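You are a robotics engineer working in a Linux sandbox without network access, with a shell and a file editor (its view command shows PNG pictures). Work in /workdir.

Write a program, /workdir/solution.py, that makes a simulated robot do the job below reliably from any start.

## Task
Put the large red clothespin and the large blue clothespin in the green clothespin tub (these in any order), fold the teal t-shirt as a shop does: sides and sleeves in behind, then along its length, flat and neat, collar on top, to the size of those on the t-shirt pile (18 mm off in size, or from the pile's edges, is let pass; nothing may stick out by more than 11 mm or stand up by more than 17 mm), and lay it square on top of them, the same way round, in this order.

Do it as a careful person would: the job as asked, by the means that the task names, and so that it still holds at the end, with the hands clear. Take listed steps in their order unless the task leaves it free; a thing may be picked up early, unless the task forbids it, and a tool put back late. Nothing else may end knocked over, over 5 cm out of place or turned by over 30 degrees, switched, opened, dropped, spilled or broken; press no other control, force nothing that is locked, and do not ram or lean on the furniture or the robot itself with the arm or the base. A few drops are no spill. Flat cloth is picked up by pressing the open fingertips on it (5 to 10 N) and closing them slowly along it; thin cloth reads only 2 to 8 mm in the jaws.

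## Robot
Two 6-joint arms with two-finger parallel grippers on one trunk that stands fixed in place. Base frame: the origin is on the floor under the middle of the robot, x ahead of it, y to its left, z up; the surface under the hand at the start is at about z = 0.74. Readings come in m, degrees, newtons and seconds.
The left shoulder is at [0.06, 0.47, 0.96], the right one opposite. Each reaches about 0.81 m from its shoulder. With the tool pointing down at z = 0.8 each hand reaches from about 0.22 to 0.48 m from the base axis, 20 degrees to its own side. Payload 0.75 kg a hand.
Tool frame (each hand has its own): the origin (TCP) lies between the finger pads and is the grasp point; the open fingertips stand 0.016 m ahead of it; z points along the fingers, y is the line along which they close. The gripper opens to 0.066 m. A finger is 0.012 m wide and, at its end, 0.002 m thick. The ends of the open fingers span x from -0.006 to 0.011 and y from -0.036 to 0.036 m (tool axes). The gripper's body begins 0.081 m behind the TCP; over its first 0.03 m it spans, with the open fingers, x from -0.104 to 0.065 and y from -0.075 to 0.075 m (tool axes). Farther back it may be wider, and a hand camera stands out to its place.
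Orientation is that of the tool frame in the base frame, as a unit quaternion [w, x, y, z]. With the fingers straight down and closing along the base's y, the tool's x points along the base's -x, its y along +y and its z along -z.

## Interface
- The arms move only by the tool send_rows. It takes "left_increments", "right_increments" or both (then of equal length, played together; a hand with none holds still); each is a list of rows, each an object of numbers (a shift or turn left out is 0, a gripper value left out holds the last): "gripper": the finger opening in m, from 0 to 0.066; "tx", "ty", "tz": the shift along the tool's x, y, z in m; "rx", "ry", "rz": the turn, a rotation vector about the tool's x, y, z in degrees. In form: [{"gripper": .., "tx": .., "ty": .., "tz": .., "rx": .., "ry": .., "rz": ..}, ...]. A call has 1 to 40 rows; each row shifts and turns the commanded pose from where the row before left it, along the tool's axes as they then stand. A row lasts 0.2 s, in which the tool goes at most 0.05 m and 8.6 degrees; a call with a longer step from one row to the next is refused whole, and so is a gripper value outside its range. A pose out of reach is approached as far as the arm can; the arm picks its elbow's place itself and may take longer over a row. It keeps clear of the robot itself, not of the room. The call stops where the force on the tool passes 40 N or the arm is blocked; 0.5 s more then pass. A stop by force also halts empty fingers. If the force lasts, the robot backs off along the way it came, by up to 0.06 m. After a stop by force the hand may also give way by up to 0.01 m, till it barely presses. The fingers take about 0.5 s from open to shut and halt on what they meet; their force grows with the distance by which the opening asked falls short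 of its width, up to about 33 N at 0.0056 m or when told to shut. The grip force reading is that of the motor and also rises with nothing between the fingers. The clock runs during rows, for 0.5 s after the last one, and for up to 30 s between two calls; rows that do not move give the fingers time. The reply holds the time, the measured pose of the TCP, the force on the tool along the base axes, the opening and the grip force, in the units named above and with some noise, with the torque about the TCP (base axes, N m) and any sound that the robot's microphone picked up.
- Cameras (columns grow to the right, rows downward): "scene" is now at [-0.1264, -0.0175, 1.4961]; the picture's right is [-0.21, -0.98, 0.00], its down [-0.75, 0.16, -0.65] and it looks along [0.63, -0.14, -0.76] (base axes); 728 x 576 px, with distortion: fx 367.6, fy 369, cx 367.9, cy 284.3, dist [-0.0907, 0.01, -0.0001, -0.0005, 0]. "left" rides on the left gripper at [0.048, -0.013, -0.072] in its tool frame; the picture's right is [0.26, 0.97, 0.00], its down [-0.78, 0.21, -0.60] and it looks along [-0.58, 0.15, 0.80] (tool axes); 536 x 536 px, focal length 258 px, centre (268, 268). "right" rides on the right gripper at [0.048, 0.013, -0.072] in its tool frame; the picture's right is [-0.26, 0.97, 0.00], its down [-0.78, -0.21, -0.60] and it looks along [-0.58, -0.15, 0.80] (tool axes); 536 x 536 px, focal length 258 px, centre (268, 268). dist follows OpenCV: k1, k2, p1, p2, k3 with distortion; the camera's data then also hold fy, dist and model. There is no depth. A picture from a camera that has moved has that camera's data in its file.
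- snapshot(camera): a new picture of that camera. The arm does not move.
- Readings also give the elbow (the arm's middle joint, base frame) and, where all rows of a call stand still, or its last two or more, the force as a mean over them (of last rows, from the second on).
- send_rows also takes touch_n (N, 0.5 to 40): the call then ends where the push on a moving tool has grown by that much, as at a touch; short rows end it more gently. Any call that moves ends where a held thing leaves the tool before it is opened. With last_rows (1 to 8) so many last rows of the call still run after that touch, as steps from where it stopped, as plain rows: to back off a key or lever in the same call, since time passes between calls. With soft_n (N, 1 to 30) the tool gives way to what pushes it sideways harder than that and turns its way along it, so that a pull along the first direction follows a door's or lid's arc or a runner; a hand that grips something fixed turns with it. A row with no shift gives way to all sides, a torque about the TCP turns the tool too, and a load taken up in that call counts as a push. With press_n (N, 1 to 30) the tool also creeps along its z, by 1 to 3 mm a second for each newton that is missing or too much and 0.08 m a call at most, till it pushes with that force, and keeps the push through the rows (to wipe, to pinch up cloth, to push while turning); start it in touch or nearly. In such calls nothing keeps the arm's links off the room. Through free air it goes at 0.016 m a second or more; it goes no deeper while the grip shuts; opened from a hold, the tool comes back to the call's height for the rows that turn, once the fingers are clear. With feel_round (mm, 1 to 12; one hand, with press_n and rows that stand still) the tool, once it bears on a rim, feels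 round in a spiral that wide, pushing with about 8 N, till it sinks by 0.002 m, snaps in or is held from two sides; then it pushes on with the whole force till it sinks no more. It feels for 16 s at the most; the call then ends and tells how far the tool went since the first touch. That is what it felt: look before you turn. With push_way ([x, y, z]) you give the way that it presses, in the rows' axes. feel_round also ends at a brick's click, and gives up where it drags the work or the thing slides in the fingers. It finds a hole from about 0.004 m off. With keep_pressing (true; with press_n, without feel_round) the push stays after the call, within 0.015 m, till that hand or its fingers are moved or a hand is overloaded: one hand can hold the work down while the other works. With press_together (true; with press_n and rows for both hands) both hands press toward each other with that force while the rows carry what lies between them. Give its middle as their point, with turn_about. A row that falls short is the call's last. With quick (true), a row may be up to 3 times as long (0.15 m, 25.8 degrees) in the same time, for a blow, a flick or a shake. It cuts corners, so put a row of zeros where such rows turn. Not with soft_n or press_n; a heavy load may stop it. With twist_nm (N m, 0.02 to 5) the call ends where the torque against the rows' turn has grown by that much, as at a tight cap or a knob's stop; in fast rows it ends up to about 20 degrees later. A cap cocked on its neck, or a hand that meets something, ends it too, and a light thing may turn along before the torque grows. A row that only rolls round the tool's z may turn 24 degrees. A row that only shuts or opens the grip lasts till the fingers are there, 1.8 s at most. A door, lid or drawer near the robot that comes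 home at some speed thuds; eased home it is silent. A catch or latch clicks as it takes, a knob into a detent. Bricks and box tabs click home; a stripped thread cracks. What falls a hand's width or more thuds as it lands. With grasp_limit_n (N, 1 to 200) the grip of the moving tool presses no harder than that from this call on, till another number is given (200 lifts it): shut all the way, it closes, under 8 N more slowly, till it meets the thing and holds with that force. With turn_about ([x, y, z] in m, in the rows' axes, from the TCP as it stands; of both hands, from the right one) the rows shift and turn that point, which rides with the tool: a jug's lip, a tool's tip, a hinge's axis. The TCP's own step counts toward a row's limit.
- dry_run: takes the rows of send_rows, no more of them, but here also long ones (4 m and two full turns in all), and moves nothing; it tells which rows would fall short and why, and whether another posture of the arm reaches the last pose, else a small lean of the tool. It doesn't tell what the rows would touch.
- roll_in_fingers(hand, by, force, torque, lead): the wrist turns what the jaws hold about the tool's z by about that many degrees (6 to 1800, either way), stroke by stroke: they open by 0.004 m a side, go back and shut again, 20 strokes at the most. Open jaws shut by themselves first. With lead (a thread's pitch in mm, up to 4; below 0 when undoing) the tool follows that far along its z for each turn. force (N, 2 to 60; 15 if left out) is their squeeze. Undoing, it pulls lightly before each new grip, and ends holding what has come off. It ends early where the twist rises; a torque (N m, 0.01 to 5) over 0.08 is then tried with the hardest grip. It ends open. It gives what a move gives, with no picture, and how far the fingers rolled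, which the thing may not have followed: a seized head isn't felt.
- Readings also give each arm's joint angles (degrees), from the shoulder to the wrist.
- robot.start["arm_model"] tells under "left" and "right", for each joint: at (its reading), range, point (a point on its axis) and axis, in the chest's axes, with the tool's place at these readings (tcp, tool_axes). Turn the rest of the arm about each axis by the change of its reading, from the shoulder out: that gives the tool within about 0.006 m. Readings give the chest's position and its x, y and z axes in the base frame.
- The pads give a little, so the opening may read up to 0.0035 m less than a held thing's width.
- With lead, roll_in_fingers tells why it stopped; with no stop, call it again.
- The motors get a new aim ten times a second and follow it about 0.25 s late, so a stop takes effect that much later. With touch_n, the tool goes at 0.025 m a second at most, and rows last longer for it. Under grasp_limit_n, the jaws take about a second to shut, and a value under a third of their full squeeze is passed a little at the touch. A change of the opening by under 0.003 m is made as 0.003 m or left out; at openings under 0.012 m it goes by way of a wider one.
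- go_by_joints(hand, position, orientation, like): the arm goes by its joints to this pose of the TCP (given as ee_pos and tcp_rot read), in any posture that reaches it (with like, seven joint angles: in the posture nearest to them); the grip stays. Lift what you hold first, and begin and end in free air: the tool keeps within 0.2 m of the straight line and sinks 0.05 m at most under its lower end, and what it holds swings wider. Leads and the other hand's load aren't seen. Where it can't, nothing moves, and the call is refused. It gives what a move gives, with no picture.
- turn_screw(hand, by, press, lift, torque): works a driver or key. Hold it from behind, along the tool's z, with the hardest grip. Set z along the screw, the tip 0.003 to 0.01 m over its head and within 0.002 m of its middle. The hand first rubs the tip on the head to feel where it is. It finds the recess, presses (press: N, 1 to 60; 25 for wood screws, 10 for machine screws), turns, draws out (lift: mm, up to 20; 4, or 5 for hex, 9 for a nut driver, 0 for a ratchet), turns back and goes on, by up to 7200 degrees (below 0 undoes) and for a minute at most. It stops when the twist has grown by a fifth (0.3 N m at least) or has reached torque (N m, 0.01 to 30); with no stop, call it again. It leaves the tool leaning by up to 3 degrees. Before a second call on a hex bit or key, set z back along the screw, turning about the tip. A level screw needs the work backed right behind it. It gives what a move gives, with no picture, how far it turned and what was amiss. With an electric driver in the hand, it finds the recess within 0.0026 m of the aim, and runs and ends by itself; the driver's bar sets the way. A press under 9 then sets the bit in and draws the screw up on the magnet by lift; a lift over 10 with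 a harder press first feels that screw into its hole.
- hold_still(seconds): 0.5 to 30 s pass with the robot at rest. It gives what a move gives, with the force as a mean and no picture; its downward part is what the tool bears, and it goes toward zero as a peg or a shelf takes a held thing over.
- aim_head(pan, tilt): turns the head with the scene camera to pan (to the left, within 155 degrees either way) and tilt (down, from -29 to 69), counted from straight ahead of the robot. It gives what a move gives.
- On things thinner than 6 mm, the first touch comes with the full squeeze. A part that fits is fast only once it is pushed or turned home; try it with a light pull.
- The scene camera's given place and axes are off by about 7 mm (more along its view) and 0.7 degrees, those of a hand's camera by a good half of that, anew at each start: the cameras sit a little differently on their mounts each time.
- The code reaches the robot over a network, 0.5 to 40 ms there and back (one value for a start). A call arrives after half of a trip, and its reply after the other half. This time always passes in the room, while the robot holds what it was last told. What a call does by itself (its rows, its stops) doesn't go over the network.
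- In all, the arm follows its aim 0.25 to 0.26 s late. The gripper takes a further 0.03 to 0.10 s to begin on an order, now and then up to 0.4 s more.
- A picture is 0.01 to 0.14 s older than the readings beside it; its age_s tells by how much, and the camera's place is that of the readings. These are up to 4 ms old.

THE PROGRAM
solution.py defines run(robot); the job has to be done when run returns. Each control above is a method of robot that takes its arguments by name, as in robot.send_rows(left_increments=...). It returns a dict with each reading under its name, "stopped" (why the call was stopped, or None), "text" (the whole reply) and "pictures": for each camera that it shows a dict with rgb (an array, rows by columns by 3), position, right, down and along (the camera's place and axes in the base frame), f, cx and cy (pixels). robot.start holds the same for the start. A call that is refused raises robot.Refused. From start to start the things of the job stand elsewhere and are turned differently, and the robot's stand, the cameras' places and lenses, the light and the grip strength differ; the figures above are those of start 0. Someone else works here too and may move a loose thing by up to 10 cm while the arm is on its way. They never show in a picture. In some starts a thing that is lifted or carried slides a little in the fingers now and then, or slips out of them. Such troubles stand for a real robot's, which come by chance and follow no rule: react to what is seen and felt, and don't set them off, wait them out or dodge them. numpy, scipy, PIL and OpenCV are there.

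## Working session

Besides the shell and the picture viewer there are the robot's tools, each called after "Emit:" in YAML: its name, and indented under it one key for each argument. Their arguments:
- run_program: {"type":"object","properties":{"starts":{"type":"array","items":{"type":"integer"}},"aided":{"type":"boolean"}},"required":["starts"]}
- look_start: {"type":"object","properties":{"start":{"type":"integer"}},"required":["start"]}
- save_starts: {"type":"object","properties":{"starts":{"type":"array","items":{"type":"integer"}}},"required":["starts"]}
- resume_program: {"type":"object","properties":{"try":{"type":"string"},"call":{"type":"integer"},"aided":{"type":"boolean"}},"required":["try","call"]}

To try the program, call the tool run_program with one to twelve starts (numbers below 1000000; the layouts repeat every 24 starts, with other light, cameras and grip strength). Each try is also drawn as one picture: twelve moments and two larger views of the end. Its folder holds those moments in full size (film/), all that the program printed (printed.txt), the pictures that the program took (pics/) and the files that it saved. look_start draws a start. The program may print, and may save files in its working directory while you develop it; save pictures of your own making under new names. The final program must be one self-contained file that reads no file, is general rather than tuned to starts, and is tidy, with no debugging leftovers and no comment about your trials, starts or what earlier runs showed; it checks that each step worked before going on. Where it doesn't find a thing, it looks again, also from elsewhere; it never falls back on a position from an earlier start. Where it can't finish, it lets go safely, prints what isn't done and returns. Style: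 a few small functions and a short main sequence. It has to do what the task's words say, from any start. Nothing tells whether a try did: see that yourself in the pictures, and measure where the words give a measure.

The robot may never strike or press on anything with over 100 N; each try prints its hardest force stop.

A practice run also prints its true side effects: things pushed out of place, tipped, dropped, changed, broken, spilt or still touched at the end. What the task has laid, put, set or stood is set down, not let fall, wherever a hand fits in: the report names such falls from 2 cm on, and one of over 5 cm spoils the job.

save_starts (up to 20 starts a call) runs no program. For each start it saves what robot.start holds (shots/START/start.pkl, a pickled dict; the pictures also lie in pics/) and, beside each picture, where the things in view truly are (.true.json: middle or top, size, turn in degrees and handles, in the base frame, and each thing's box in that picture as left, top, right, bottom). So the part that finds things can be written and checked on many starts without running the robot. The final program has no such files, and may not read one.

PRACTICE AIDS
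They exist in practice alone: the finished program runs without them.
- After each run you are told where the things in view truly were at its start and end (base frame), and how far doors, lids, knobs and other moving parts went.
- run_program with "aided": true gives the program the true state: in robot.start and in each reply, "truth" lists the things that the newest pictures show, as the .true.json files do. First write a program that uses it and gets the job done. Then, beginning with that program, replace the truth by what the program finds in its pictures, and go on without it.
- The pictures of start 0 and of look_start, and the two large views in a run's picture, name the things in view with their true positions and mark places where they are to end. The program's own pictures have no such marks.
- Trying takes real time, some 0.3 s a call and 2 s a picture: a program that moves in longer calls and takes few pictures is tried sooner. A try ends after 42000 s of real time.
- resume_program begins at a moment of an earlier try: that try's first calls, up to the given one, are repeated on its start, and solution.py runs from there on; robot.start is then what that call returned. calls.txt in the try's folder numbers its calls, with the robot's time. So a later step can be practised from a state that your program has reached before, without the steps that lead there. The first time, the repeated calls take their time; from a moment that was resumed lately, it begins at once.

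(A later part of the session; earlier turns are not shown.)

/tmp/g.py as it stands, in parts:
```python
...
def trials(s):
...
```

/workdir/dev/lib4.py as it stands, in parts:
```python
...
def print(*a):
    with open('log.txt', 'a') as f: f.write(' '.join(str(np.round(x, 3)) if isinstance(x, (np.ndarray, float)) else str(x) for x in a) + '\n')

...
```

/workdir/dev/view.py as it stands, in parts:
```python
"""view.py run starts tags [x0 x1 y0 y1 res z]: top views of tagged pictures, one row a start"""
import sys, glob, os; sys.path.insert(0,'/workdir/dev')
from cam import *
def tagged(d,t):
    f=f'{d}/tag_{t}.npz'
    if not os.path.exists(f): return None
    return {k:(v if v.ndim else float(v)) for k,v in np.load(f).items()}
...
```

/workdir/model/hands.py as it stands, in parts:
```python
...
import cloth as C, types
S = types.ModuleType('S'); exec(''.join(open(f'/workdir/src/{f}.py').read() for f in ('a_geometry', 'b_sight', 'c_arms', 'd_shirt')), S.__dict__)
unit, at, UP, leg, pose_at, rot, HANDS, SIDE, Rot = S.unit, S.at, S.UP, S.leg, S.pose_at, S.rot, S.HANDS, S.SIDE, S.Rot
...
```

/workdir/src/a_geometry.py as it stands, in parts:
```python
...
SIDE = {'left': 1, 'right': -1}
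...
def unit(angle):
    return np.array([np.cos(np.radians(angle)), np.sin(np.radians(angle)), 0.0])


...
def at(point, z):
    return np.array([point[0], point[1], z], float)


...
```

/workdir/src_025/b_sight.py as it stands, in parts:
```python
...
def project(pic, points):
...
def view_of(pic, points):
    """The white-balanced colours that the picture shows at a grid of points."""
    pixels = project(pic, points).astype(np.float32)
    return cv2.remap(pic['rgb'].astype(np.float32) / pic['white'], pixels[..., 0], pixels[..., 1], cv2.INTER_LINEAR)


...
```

View /tmp/m.png

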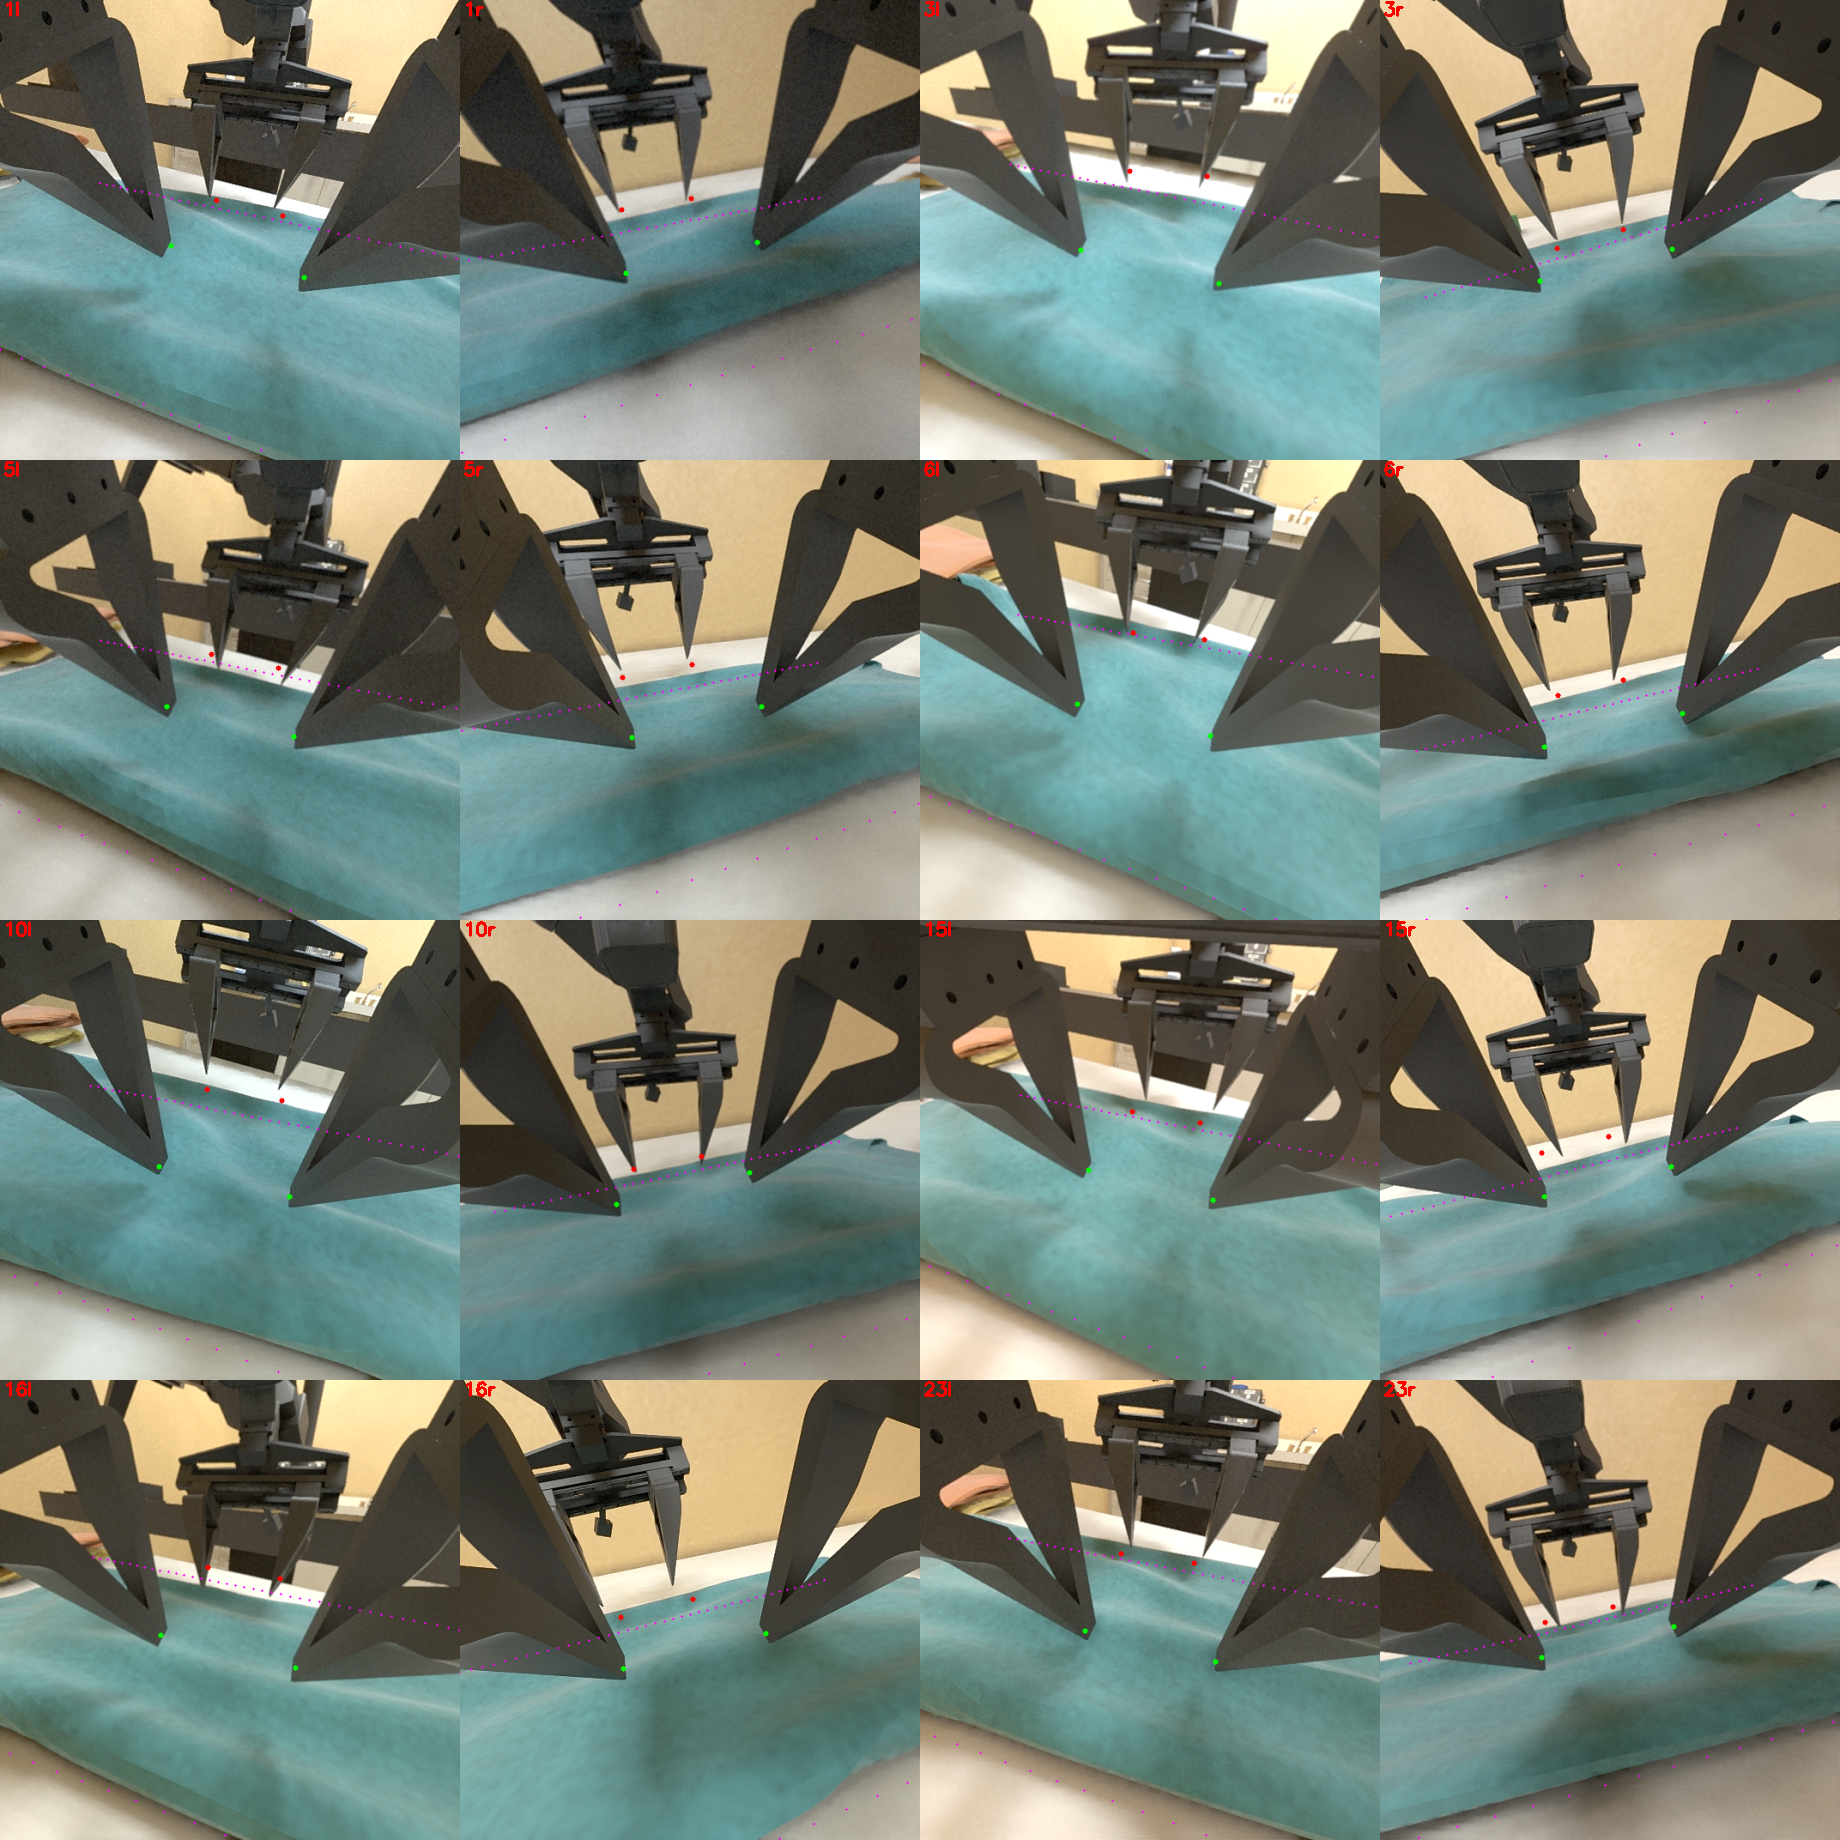

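```bash
cd /workdir; cat > /tmp/m3.py <<'E'
import sys; sys.argv=['','026']; sys.path[:0]=['/workdir/dev','/tmp']
from view import *
import types,g,pickle
from scipy.optimize import least_squares
from scipy.spatial.transform import Rotation as Rot
S=types.ModuleType('S'); exec(''.join(open(f'/workdir/src/{f}.py').read() for f in ('a_geometry','b_sight')),S.__dict__)
def rays(p,uv):
    uv=np.asarray(uv,float); d=(uv[...,:1]-p['cx'])/p['f']*p['right']+(uv[...,1:]-p['cy'])/p['f']*p['down']+p['along']; return d/np.linalg.norm(d,axis=-1,keepdims=True)
def masks(p):
    rgb=cv2.GaussianBlur(p['rgb'].astype(np.float32),(0,0),0.8)/p['white']; h,s,v=cv2.split(cv2.cvtColor(rgb,cv2.COLOR_RGB2HSV))
    return (h>160)&(h<205)&(s>0.22)&(v>0.1),(v>0.45)&(s<0.25),(v<0.42)&(s<0.25)
def other_tips(p,pred,dark):
    out=[]
    lab=cv2.connectedComponents(dark.astype(np.uint8))[1]
    # search a common shift: two thin dark wedges pointing up (image is upside down)
    d=cv2.GaussianBlur(dark.astype(np.float32),(0,0),1.0); best=[]
    def score(q):
        sc=0
        sh=np.stack(np.meshgrid(np.arange(-30,31),np.arange(-28,29)),-1)
        return sh
    return out
res={}
for s in (0,1,3,4,5,6,7,10,15,16,17,23):
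  for n,a,c,st,tr in g.trials(s):
    u,v=S.unit(a),S.unit(a+90); row={}
    for h,o in (('left','right'),('right','left')):
        p=tagged(f'/workdir/runs/026_start{s}',n+'h'+h[0].upper()); teal,white,dark=masks(p); sg=S.SIDE[h]
        # own-side edge of the strip, rectified
        us=np.arange(-0.07,0.071,0.002); vs=np.arange(0.04,0.15,0.0005)
        pts=S.at(c,0.743)+us[:,None,None]*u+sg*vs[None,:,None]*v; px=S.project(p,pts); ok=(px>1).all(-1)&(px<534).all(-1); T=teal[px[...,1].clip(0,535).astype(int),px[...,0].clip(0,535).astype(int)]; W=white[px[...,1].clip(0,535).astype(int),px[...,0].clip(0,535).astype(int)]
        E=[]
        for i in range(len(us)):
            j=np.flatnonzero(T[i]&ok[i])
            if len(j) and j[-1]+6<len(vs) and ok[i,j[-1]+6] and not dark[int(px[i,j[-1]+6,1]),int(px[i,j[-1]+6,0])]: E.append((us[i],sg*vs[j[-1]]))
        E=np.array(E); k=np.polyfit(E[:,0],E[:,1],1) if len(E)>8 else [np.nan]*2
        # other hand's fingertips
        t=np.array(st['h'][o]['tip'])/1000; P=S.at(c,0)+u*t[0]+v*t[1]+S.UP*t[2]
        g_u,g_z=np.meshgrid(np.arange(-0.06,0.0601,0.0005),np.arange(0.06,-0.04,-0.0005)); plane=P+g_u[...,None]*u+g_z[...,None]*S.UP
        im=S.view_of(p,plane); row[h]=dict(edge=np.degrees(k[0]),ev=k[1],n=len(E),span=(E[0,0],E[-1,0]) if len(E) else None,im=im)
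    res[s,n]=row
pickle.dump(res,open('/tmp/res.pkl','wb'))
ims=[]
for (s,n),row in res.items():
    print(s,n,*[f"{h[0]} edge {r['edge']:5.1f} at {r['ev']*1000:5.0f} n {r['n']}" for h,r in row.items()])
    if n in 'AF':
      for h,r in row.items():
        im=np.clip(r['im'].clip(0)**0.7*250,0,255).astype(np.uint8)[:,:,::-1].copy(); im[120,::4]=(0,0,255); im[::4,[58,182]]=(0,0,255); cv2.putText(im,f'{s}{n}{h[0]}',(3,15),0,0.5,(0,255,255),1); ims.append(im)
cv2.imwrite('/tmp/m.png',np.vstack([np.hstack(ims[k:k+8]) for k in range(0,len(ims),8)]))
E
python3 /tmp/m3.py
```

```text
0 A l edge  -0.7 at    92 n 46 r edge  -1.0 at   -93 n 26
1 A l edge  -0.1 at    94 n 24 r edge   3.6 at   -88 n 10
1 F l edge  -2.0 at    99 n 25 r edge   4.3 at   -84 n 17
3 A l edge  -8.4 at    94 n 24 r edge  -5.3 at   -94 n 21
3 B l edge  -5.0 at    93 n 20 r edge  -0.6 at   -88 n 12
3 C l edge  -5.7 at    94 n 48 r edge  -4.1 at   -91 n 43
3 D l edge  -3.8 at    91 n 47 r edge  -2.9 at   -89 n 27
3 F l edge  -5.0 at    95 n 44 r edge  -2.8 at   -88 n 15
4 A l edge  -1.3 at    94 n 24 r edge   3.0 at   -97 n 33
4 B l edge   1.4 at    95 n 47 r edge   nan at   nan n 0
4 C l edge  -0.4 at    98 n 19 r edge   4.6 at   -89 n 11
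5 A l edge  -8.9 at    95 n 40 r edge   0.4 at   -91 n 20
5 B l edge  -6.0 at    95 n 55 r edge  -0.0 at   -91 n 11
5 F l edge  -9.1 at    92 n 46 r edge  -0.7 at   -89 n 41
6 A l edge  -1.9 at   101 n 23 r edge   0.1 at   -94 n 23
6 B l edge  -5.5 at    92 n 30 r edge   2.1 at   -90 n 20
6 C l edge  -6.0 at    97 n 16 r edge   1.4 at   -91 n 26
6 D l edge  -5.0 at    96 n 28 r edge  -3.1 at   -87 n 11
6 F l edge  -3.0 at    99 n 37 r edge   1.3 at   -83 n 24
7 A l edge   0.1 at    90 n 50 r edge   nan at   nan n 0
7 B l edge   1.1 at    92 n 50 r edge   nan at   nan n 0
10 A l edge  -1.1 at    83 n 18 r edge  -0.0 at   -94 n 30
10 B l edge   0.1 at    86 n 13 r edge   0.6 at   -94 n 32
10 C l edge  -0.0 at    88 n 23 r edge   nan at   nan n 0
10 D l edge   1.1 at    90 n 13 r edge   nan at   nan n 1
10 F l edge   2.5 at    93 n 27 r edge   nan at   nan n 0
15 A l edge  -4.8 at    89 n 46 r edge   1.1 at   -87 n 9
15 B l edge  -3.5 at    94 n 16 r edge  -3.2 at   -89 n 14
15 C l edge  -4.5 at    95 n 15 r edge  -2.0 at   -88 n 31
15 F l edge  -2.6 at    99 n 12 r edge   nan at   nan n 7
16 A l edge  -4.8 at    98 n 12 r edge   4.1 at   -95 n 24
16 B l edge  -4.4 at    97 n 11 r edge   6.9 at   -93 n 15
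16 F l edge  -8.4 at    96 n 34 r edge   7.1 at   -97 n 24
17 A l edge   nan at   nan n 5 r edge   nan at   nan n 6
17 B l edge  -1.9 at    90 n 11 r edge   nan at   nan n 8
23 A l edge  -1.1 at    90 n 42 r edge   1.2 at   -95 n 30
23 F l edge   nan at   nan n 8 r edge   nan at   nan n 0
```

View /tmp/m.png

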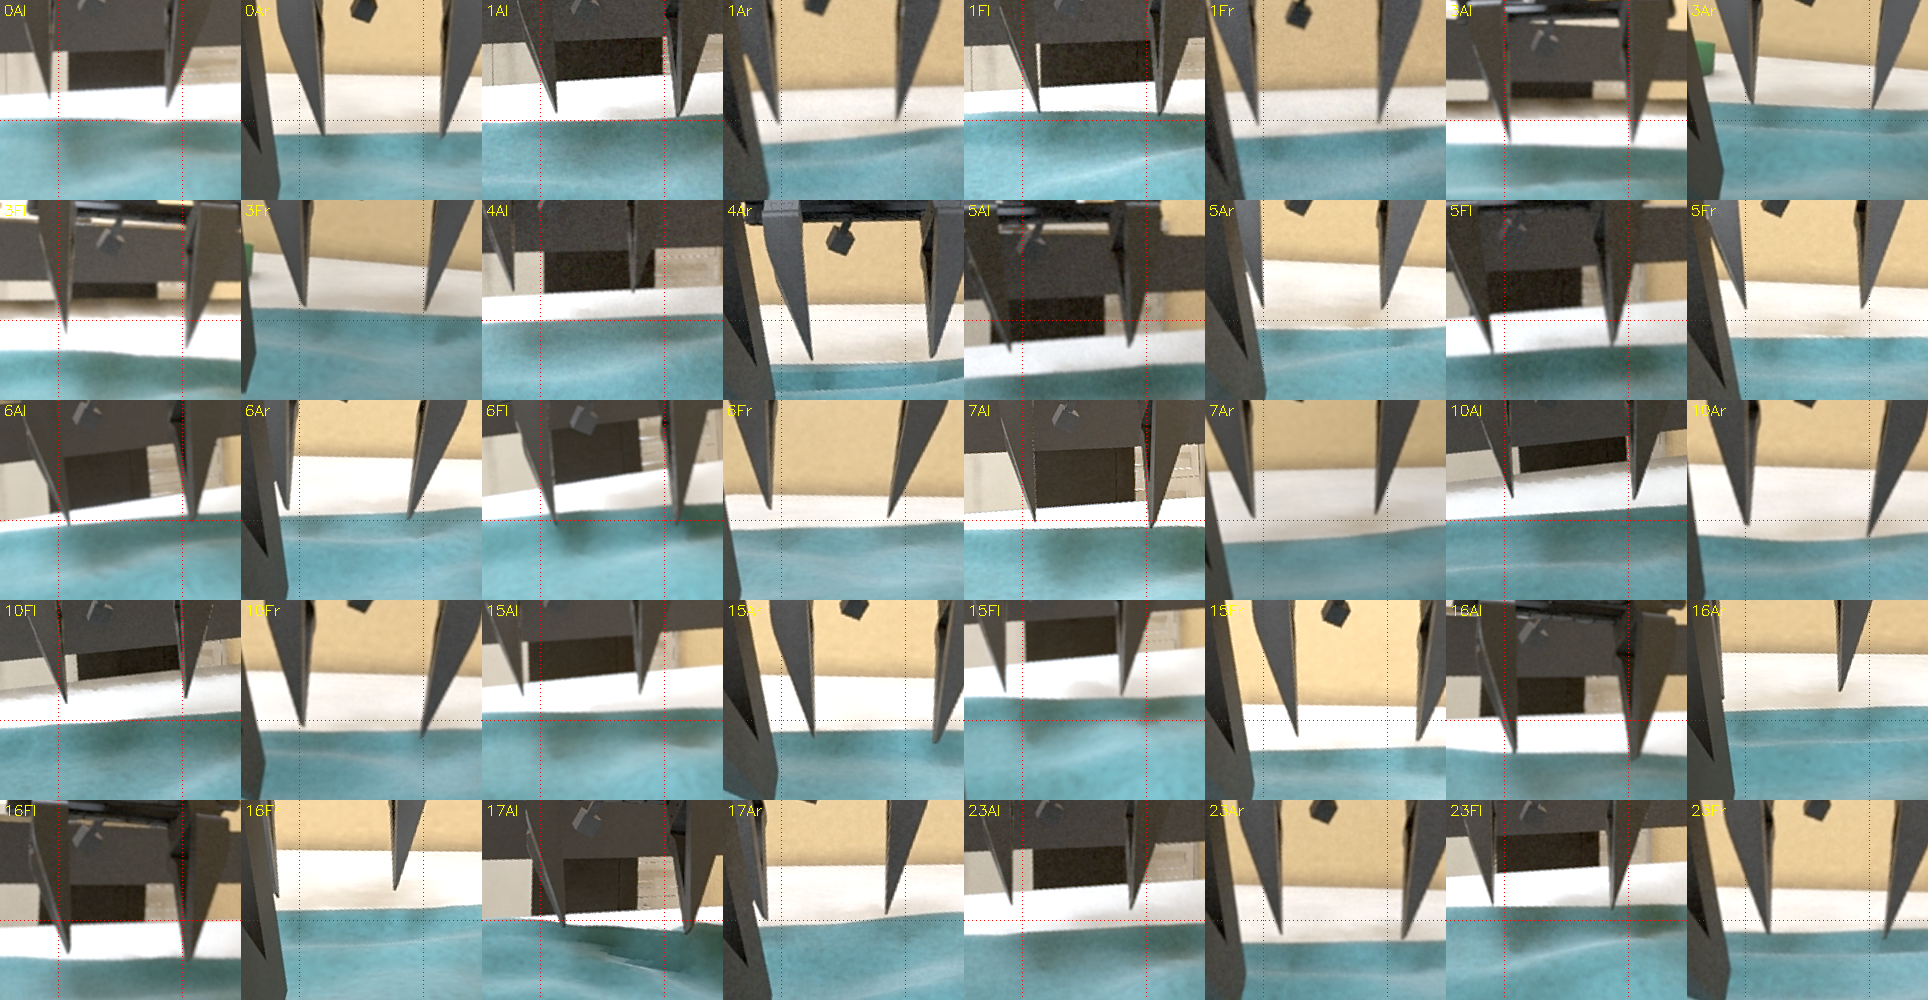

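```bash
cd /workdir && wc -l src/*.py && cat src/a_geometry.py src/b_sight.py
```

```text
  153 src/a_geometry.py
  200 src/b_sight.py
  206 src/c_arms.py
  402 src/d_shirt.py
  961 total
"""Puts the clothespins in their tub, then spreads the t-shirt, folds it and lays it on the pile.

A pose is [x, y, z, yaw, lean along x, lean along y], in m and degrees; with no lean the fingers point down.
A shirt's frame has its origin in the middle of the hem, u toward the collar and v across.
"""
import re
from contextlib import suppress

import cv2
import numpy as np
from scipy.spatial import cKDTree
from scipy.spatial.transform import Rotation as Rot

TABLE, PILE_TOP = 0.74, 0.781
BODY_WIDTH, SHIRT_LENGTH = 0.345, 0.485
PILE_LENGTH, PILE_WIDTH = 0.244, 0.215
# The shirt with its sides folded in: its width and direction, and how far apart and open the hands take it.
STRIP_WIDTH, STRIP_ANGLE, GRIP_SPAN, BITE = 0.197, -80, 0.1, 0.06
FAR_FOLD = {'left': 0.0905, 'right': 0.0975}
HANDS = ('left', 'right')
SIDE = {'left': 1, 'right': -1}
OTHER = {'left': 'right', 'right': 'left'}
SHOULDER = {h: np.array([0.06, 0.47 * s, 0.96]) for h, s in SIDE.items()}
DOWN = Rot.from_matrix(np.diag([-1.0, 1.0, -1.0]))
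UP = np.array([0.0, 0.0, 1.0])
FINGERTIPS, GRIPPER_CORNER = np.array([0.002, 0.0, 0.016]), np.array([-0.104, 0.0, -0.081])
# Lowest hue, highest hue and least saturation.
COLOURS = {'red': (-15, 12, 0.3), 'orange': (14, 27, 0.42), 'green': (110, 155, 0.33),
           'teal': (162, 203, 0.22), 'blue': (212, 240, 0.33)}
# Length, width, foot and top of the rigid things, by their colour.
THINGS = {'red': (0.084, 0.018, 0.745, 0.753), 'blue': (0.084, 0.018, 0.745, 0.753),
          'green': (0.124, 0.094, 0.744, 0.778)}
CELL = 0.002
GRID = np.stack(np.meshgrid(np.arange(0.1, 1.0, CELL), np.arange(-1.0, 0.75, CELL), [0.0], indexing='ij'), -1)[:, :, 0]


class Miss(Exception):
    """A step did not work."""


def need(condition, what):
    if not condition:
        raise Miss(what)


# ---------------------------------------------------------------- geometry

def unit(angle):
    return np.array([np.cos(np.radians(angle)), np.sin(np.radians(angle)), 0.0])


def heading(vector):
    return np.degrees(np.arctan2(vector[1], vector[0]))


def near_angle(angle, to, period=180.0):
    return to + (angle - to + period / 2) % period - period / 2


def at(point, z):
    return np.array([point[0], point[1], z], float)


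def apart(p, q):
    return np.hypot(p[0] - q[0], p[1] - q[1])


def radial(hand, point):
    return heading(at(point, 0) - SHOULDER[hand])


def rot(pose):
    return Rot.from_rotvec([pose[5], -pose[4], 0], degrees=True) * Rot.from_euler('z', pose[3], degrees=True) * DOWN


def pose_at(point, yaw, lean=0.0, toward=0.0):
    return np.array([*point, yaw, *(lean * unit(toward))[:2]], float)


def pose_from(hand, point, turn):
    z = turn.apply(UP)
    pose = pose_at(point, 0, np.degrees(np.arccos(np.clip(-z[2], -1, 1))), heading(z))
    pose[3] = near_angle(-np.degrees((rot(pose).inv() * turn).as_rotvec()[2]), radial(hand, point), 360)
    return pose


def shifted(pose, by):
    return pose + np.array([*by, 0, 0, 0])


def tips(pose):
    return pose[:3] + rot(pose).apply(FINGERTIPS)


def tips_over(pose, point):
    return shifted(pose, at(point, 0) - at(tips(pose), 0))


def landed(pose, opening, z):
    """The pose at the height at which its lowest fingertip is at z."""
    corners = rot(pose).apply([[x, y * opening / 2, 0.016] for x in (-0.006, 0.011) for y in (-1, 1)])
    return shifted(pose, UP * (z - corners[:, 2].min() - pose[2]))


def strain(hand, pose):
    """Above zero where the wrist is out of reach or the upper arm would lie too low."""
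    wrist = pose[:3] - rot(pose).apply(UP * 0.2) - SHOULDER[hand]
    far = np.linalg.norm(wrist)
    upper_arm = np.arcsin(wrist[2] / far) + np.arccos(min((far ** 2 + 0.0035) / (0.6116 * far), 1))
    return max(far - 0.588, (np.radians(11) - upper_arm) * 0.05)


def moved(hand, pose, by=(0, 0, 0), toward=None):
    """The shifted pose, leaning as much more as its reach takes."""
    pose = shifted(pose, by)
    degree = pose_at([0, 0, 0], 0, 1, radial(hand, pose) if toward is None else toward)
    while strain(hand, pose) > max(0, strain(hand, pose + degree)):
        pose = pose + degree
    return pose


def reach(hand, point, yaw=None, lean=0.0, toward=None):
    toward = radial(hand, point) if toward is None else toward
    return moved(hand, pose_at(point, radial(hand, point) if yaw is None else yaw, lean, toward), toward=toward)


def pair(middle, span, angle, z, yaws=None, lean=0):
    """Both hands on a level line that points from the right one to the left one at this angle."""
    return {h: reach(h, at(at(middle, 0) + unit(angle) * s * span / 2, z), yaws and yaws[h], lean)
            for h, s in SIDE.items()}


def straddling(hand, point, angle, out, pitch, cost):
    """The fingertips on a point, closing along angle and leaning out and back, as nearly as the wrist allows."""
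    give = np.stack(np.meshgrid(np.arange(-30, 73, 3), np.arange(-39, 55, 3), np.arange(-20, 21, 5)), -1).reshape(-1, 3)
    tries = give[np.argsort(np.linalg.norm(give * cost, axis=1))] + [out, pitch, angle]
    yaw = -90 * SIDE[hand]
    for some in np.split(tries, [30, 600]):
        turns = Rot.from_euler('xyz', some * [-SIDE[hand], -1, 1], degrees=True) * rot(pose_at(point, yaw))
        wrist = point - turns.apply(UP * 0.216) - SHOULDER[hand]
        far, way = np.linalg.norm(wrist, axis=1), np.arctan2(wrist[:, 1], wrist[:, 0])
        slope = np.arcsin(wrist[:, 2] / far) - np.arccos(np.minimum((far ** 2 - 0.0035) / (0.6 * far), 1))
        forearm = Rot.from_euler('ZY', np.c_[way, -np.pi / 2 - slope]) * DOWN
        roll, bend, twist = (forearm.inv() * turns).as_euler('ZYZ', degrees=True).T
        fits = (far < 0.588) & (turns.apply(UP)[:, 2] < -0.1) & (abs(roll) < 105)
        fits &= (bend * np.cos(np.radians(roll)) > 12) | (bend > 42)
        fits &= abs(near_angle(-twist, angle + yaw - np.degrees(way), 360)) < 166
        for i in np.flatnonzero(fits):
            pose = pose_from(hand, point - turns[i].apply(FINGERTIPS), turns[i])
            if strain(hand, pose) <= 0:
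                return pose
    return straddling(hand, point - unit(radial(hand, point)) * 0.004, angle, out, pitch, cost)


# ---------------------------------------------------------------- pictures

def white_of(rgb):
    least = rgb.min(2)
    return np.median(rgb[least >= np.percentile(least, 95)], axis=0).astype(np.float32)


def project(pic, points):
    rays = np.asarray(points, float) - pic['position']
    depth = np.maximum(rays @ pic['along'], 1e-3)
    x, y = rays @ pic['right'] / depth, rays @ pic['down'] / depth
    k1, k2, p1, p2, k3 = pic.get('dist', np.zeros(5))
    r2 = np.minimum(x * x + y * y, 4.0)
    gain = 1 + r2 * (k1 + r2 * (k2 + r2 * k3))
    x, y = x * gain + 2 * p1 * x * y + p2 * (r2 + 2 * x * x), y * gain + 2 * p2 * x * y + p1 * (r2 + 2 * y * y)
    return np.stack([pic['cx'] + pic['f'] * x, pic['cy'] + pic.get('fy', pic['f']) * y], -1)


def view_of(pic, points):
    """The white-balanced colours that the picture shows at a grid of points."""
    pixels = project(pic, points).astype(np.float32)
    return cv2.remap(pic['rgb'].astype(np.float32) / pic['white'], pixels[..., 0], pixels[..., 1], cv2.INTER_LINEAR)


def square(half, step):
    steps = np.arange(-half, half + 1) * step
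    return np.stack(np.meshgrid(steps, steps, [0.0], indexing='ij'), -1)[:, :, 0]


def signs(pic, points, colour):
    """1 where the points have this colour, -1 where they show the bare table and 0 where something else is seen."""
    low, high, least = COLOURS[colour]
    hue, sat, val = cv2.split(cv2.cvtColor(cv2.GaussianBlur(view_of(pic, points), (0, 0), 0.8), cv2.COLOR_RGB2HSV))
    coloured = ((hue - low) % 360 < high - low) & (sat > least) & (val > 0.08)
    return np.where(coloured, 1, -1 * ((val > 0.3) & (sat <= least))).astype(np.float32)


def table_edges(pic):
    """The x of the table's front edge and the y of its left edge."""
    view = view_of(pic, GRID + UP * TABLE)
    white = (view.min(2) > 0.6) & (view.min(2) > 0.8 * view.max(2))
    front = np.argmax(white[:, abs(GRID[0, :, 1] + 0.1) < 0.4].mean(1) > 0.3)
    left = np.flatnonzero(white[front + 10:front + 200].mean(0) > 0.3).max(initial=0)
    return GRID[front, 0, 0], GRID[0, left, 1]


def footprint(pic, colour, points):
    """The signs of a rigid thing's colour, with its gaps filled and its height taken out."""
    _, width, *heights = THINGS[colour]
    brush = cv2.getStructuringElement(cv2.MORPH_ELLIPSE, (2 * int(width / 4 / CELL) + 1,) * 2)
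    layers = [signs(pic, points + UP * z, colour) for z in heights]
    return np.minimum(*(np.where(cv2.morphologyEx(layer.clip(0), cv2.MORPH_CLOSE, brush), 1, layer) for layer in layers))


def beyond(cells, colour, yaw):
    """How far the cells lie outside a rigid thing that stands in their middle."""
    length, width = THINGS[colour][:2]
    return np.maximum(abs(cells @ unit(yaw)) - length / 2, abs(cells @ unit(yaw + 90)) - width / 2)


def locate(pic, colour, points, least=0.4):
    """Middle and yaw of the rigid thing of this colour, or None: a rectangle is fitted to what is seen of it."""
    seen = footprint(pic, colour, points)

    def fit(yaw):
        out = beyond(square(45, CELL), colour, yaw)
        inside, around = (np.float32(band / band.sum()) for band in (abs(out + 0.006) < 0.006, abs(out - 0.006) < 0.006))
        score = cv2.filter2D(seen, -1, inside - around) * (cv2.filter2D(seen.clip(0), -1, inside) > 0.15)
        return score.max() / 2, yaw, score.argmax()

    rough = max(map(fit, range(-90, 90, 12)))[1]
    score, yaw, cell = max(map(fit, range(rough - 8, rough + 9, 2)))
    return (points.reshape(-1, 3)[cell], yaw) if score > least else None


def in_tub(pic, tub, colour):
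    cells = square(50, CELL)
    return (signs(pic, at(tub[0], 0.756) + cells, colour)[beyond(cells, 'green', tub[1]) < -0.004] > 0).sum() > 50


def offset(scene, close, point, colour):
    """How far from its place in the scene picture a hand's camera finds what lies round this point."""
    wide, narrow = signs(scene, point + square(65, 0.001), colour), signs(close, point + square(40, 0.001), colour)
    weight = np.exp(-(square(40, 1) ** 2).sum(2) / 1250).astype(np.float32)
    score = cv2.matchTemplate(cv2.GaussianBlur(wide, (0, 0), 2), narrow * weight, cv2.TM_CCORR)
    score /= (abs(narrow) * weight).sum() + 1
    best = (score - 1e-4 * (square(25, 1) ** 2).sum(2)).argmax()
    return -square(25, 0.001).reshape(-1, 3)[best] * (score.flat[best] > 0.7)


def mount_error(pic, pose, opening):
    """How far a hand's camera sits from its given place, told from where it sees the open fingertips."""
    rgb = cv2.GaussianBlur(pic['rgb'].astype(np.float32), (0, 0), 1.0) / white_of(pic['rgb'])
    dark = ((rgb.max(2) < 0.36) & (np.ptp(rgb, axis=2) < 0.06)).astype(np.uint8)
    labels = cv2.connectedComponents(cv2.morphologyEx(dark, cv2.MORPH_OPEN, np.ones((3, 3))))[1]
    rows, columns = np.nonzero(np.isin(labels, labels[400][labels[400] > 0]))
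    if not len(rows):
        return np.zeros(3)
    terms, shifts = [], []
    for side in (-1, 1):
        end = pose[:3] + rot(pose).apply([0.0066, side * (opening / 2 + 0.0011), 0.016])
        pixel = project(pic, end)
        score = np.where(np.hypot(columns - pixel[0], rows - pixel[1]) < 35, -rows - side * 0.6 * columns, -1e4)
        apex = score > score.max() - 1.5
        terms += [[-pic['f'], 0, pixel[0] - pic['cx']], [0, -pic['f'], pixel[1] - pic['cy']]]
        shifts += list(([columns[apex].mean(), rows[apex].mean()] - pixel) * ((end - pic['position']) @ pic['along']))
    error, misfit = np.linalg.lstsq(terms, shifts, rcond=None)[:2]
    return error if misfit[0] < 0.16 else np.zeros(3)


# ---------------------------------------------------------------- the shirt's outline

def cloth(pic, z=TABLE + 0.004, colour='teal', points=GRID):
    """The outline of the largest cloth of this colour, taken to lie at this height."""
    mask = (signs(pic, points + UP * z, colour) > 0).astype(np.uint8)
    line = max(cv2.findContours(mask, cv2.RETR_EXTERNAL, cv2.CHAIN_APPROX_NONE)[0], key=cv2.contourArea, default=[])
    need(len(line) > 100, f'the {colour} t-shirt is not seen')
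    return points[line[:, 0, 1], line[:, 0, 0]]


def box(outline):
    """Middle and yaw of the rectangle round a folded shirt whose collar points away from the robot."""
    middle, _, angle = cv2.minAreaRect(outline[:, :2].astype(np.float32))
    return at(middle, 0), near_angle(angle, 0, 90)


def area(outline):
    return cv2.contourArea(outline[:, :2].astype(np.float32))


def tip(outline, angle, depth=0.01):
    along = outline @ unit(angle)
    return outline[along > along.max() - depth].mean(0)


def inward(point, outline, by):
    way = outline.mean(0) - point
    return point + way / np.linalg.norm(way) * by


def ends(outline, origin, angle, aside):
    """Where a line along this angle, so far to the left of the origin, enters and leaves the outline."""
    off = abs((outline - origin) @ unit(angle + 90) - aside)
    along = (outline[off < off.min() + 0.005] - origin) @ unit(angle)
    return along.min(), along.max()


def hem_angle(outline):
    """The direction from hem to collar and how badly the outline's end there fits an open hem."""
    tree = cKDTree(outline)
    shape = np.array([(0, v) for v in np.linspace(-1, 1, 11)] + [(u, v) for u in np.linspace(0.03, 0.15, 5) for v in (-1, 1)])

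    def misfit(angle):
        u, v = unit(angle), unit(angle + 90)
        start = np.percentile(outline @ u, 5)
        across = outline[outline @ u < start + 0.1] @ v
        origin = u * start + v * (across.max() + across.min()) / 2
        return tree.query(origin + shape[:, :1] * u + shape[:, 1:] * v * 0.168)[0].mean()

    angle = min(range(-270, 90, 3), key=misfit)
    return angle, misfit(angle)


def side_line(outline, angle, side, low=0.04, high=0.19):
    """The hem end and the direction of the shirt's left (1) or right (-1) edge, as seen from the hem."""
    for _ in range(3):
        u, v = outline @ unit(angle), outline @ unit(angle + 90)
        start = np.percentile(u, 6)
        band = (u > start + low) & (u < start + high)
        need(band.any(), 'the t-shirt has no straight edge')
        band &= side * (v - (v[band].max() + v[band].min()) / 2) > 0
        angle += np.degrees(np.polyfit(u[band], v[band], 1)[0])
    return unit(angle) * np.percentile(outline @ unit(angle), 6) + unit(angle + 90) * np.median(outline[band] @ unit(angle + 90)), angle


def collar(outline, origin, angle):
    """The middle between the collar's two points, or None where they do not stand out."""
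    u, v = (outline - origin) @ unit(angle), (outline - origin) @ unit(angle + 90)
    sides = [outline[(s * v > 0.025) & (s * v < 0.085) & (u > SHIRT_LENGTH - 0.03)] for s in (1, -1)]
    if not all(map(len, sides)):
        return None
    a, b = (tip(side, angle, 0.003) for side in sides)
    middle = (a + b) / 2
    notch = (middle - origin) @ unit(angle) - ends(outline, origin, angle, (middle - origin) @ unit(angle + 90))[1]
    return middle if 0.085 < apart(a, b) < 0.13 and notch > 0.005 and abs((a - b) @ unit(angle)) < 0.025 else None


def front_rib(pic, neck, angle):
    """How much darker than the chest the arc is on which the collar's rib lies on the front."""
    arc = np.radians(np.linspace(-55, 55, 23))[:, None]
    radii = np.r_[np.linspace(-0.013, -0.003, 6), np.linspace(0.004, 0.018, 6)]

    def contrast(depth, aside):
        u, v = -(depth + radii) * np.cos(arc), aside + (0.064 + radii) * np.sin(arc)
        grey = view_of(pic, at(neck, TABLE + 0.005) + u[..., None] * unit(angle) + v[..., None] * unit(angle + 90))[..., 1]
        return np.median(1 - grey[:, :6].mean(1) / grey[:, 6:].mean(1))

    return max(contrast(depth, aside) for depth in np.arange(0.066, 0.086, 0.003) for aside in (-0.005, 0, 0.005))
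```

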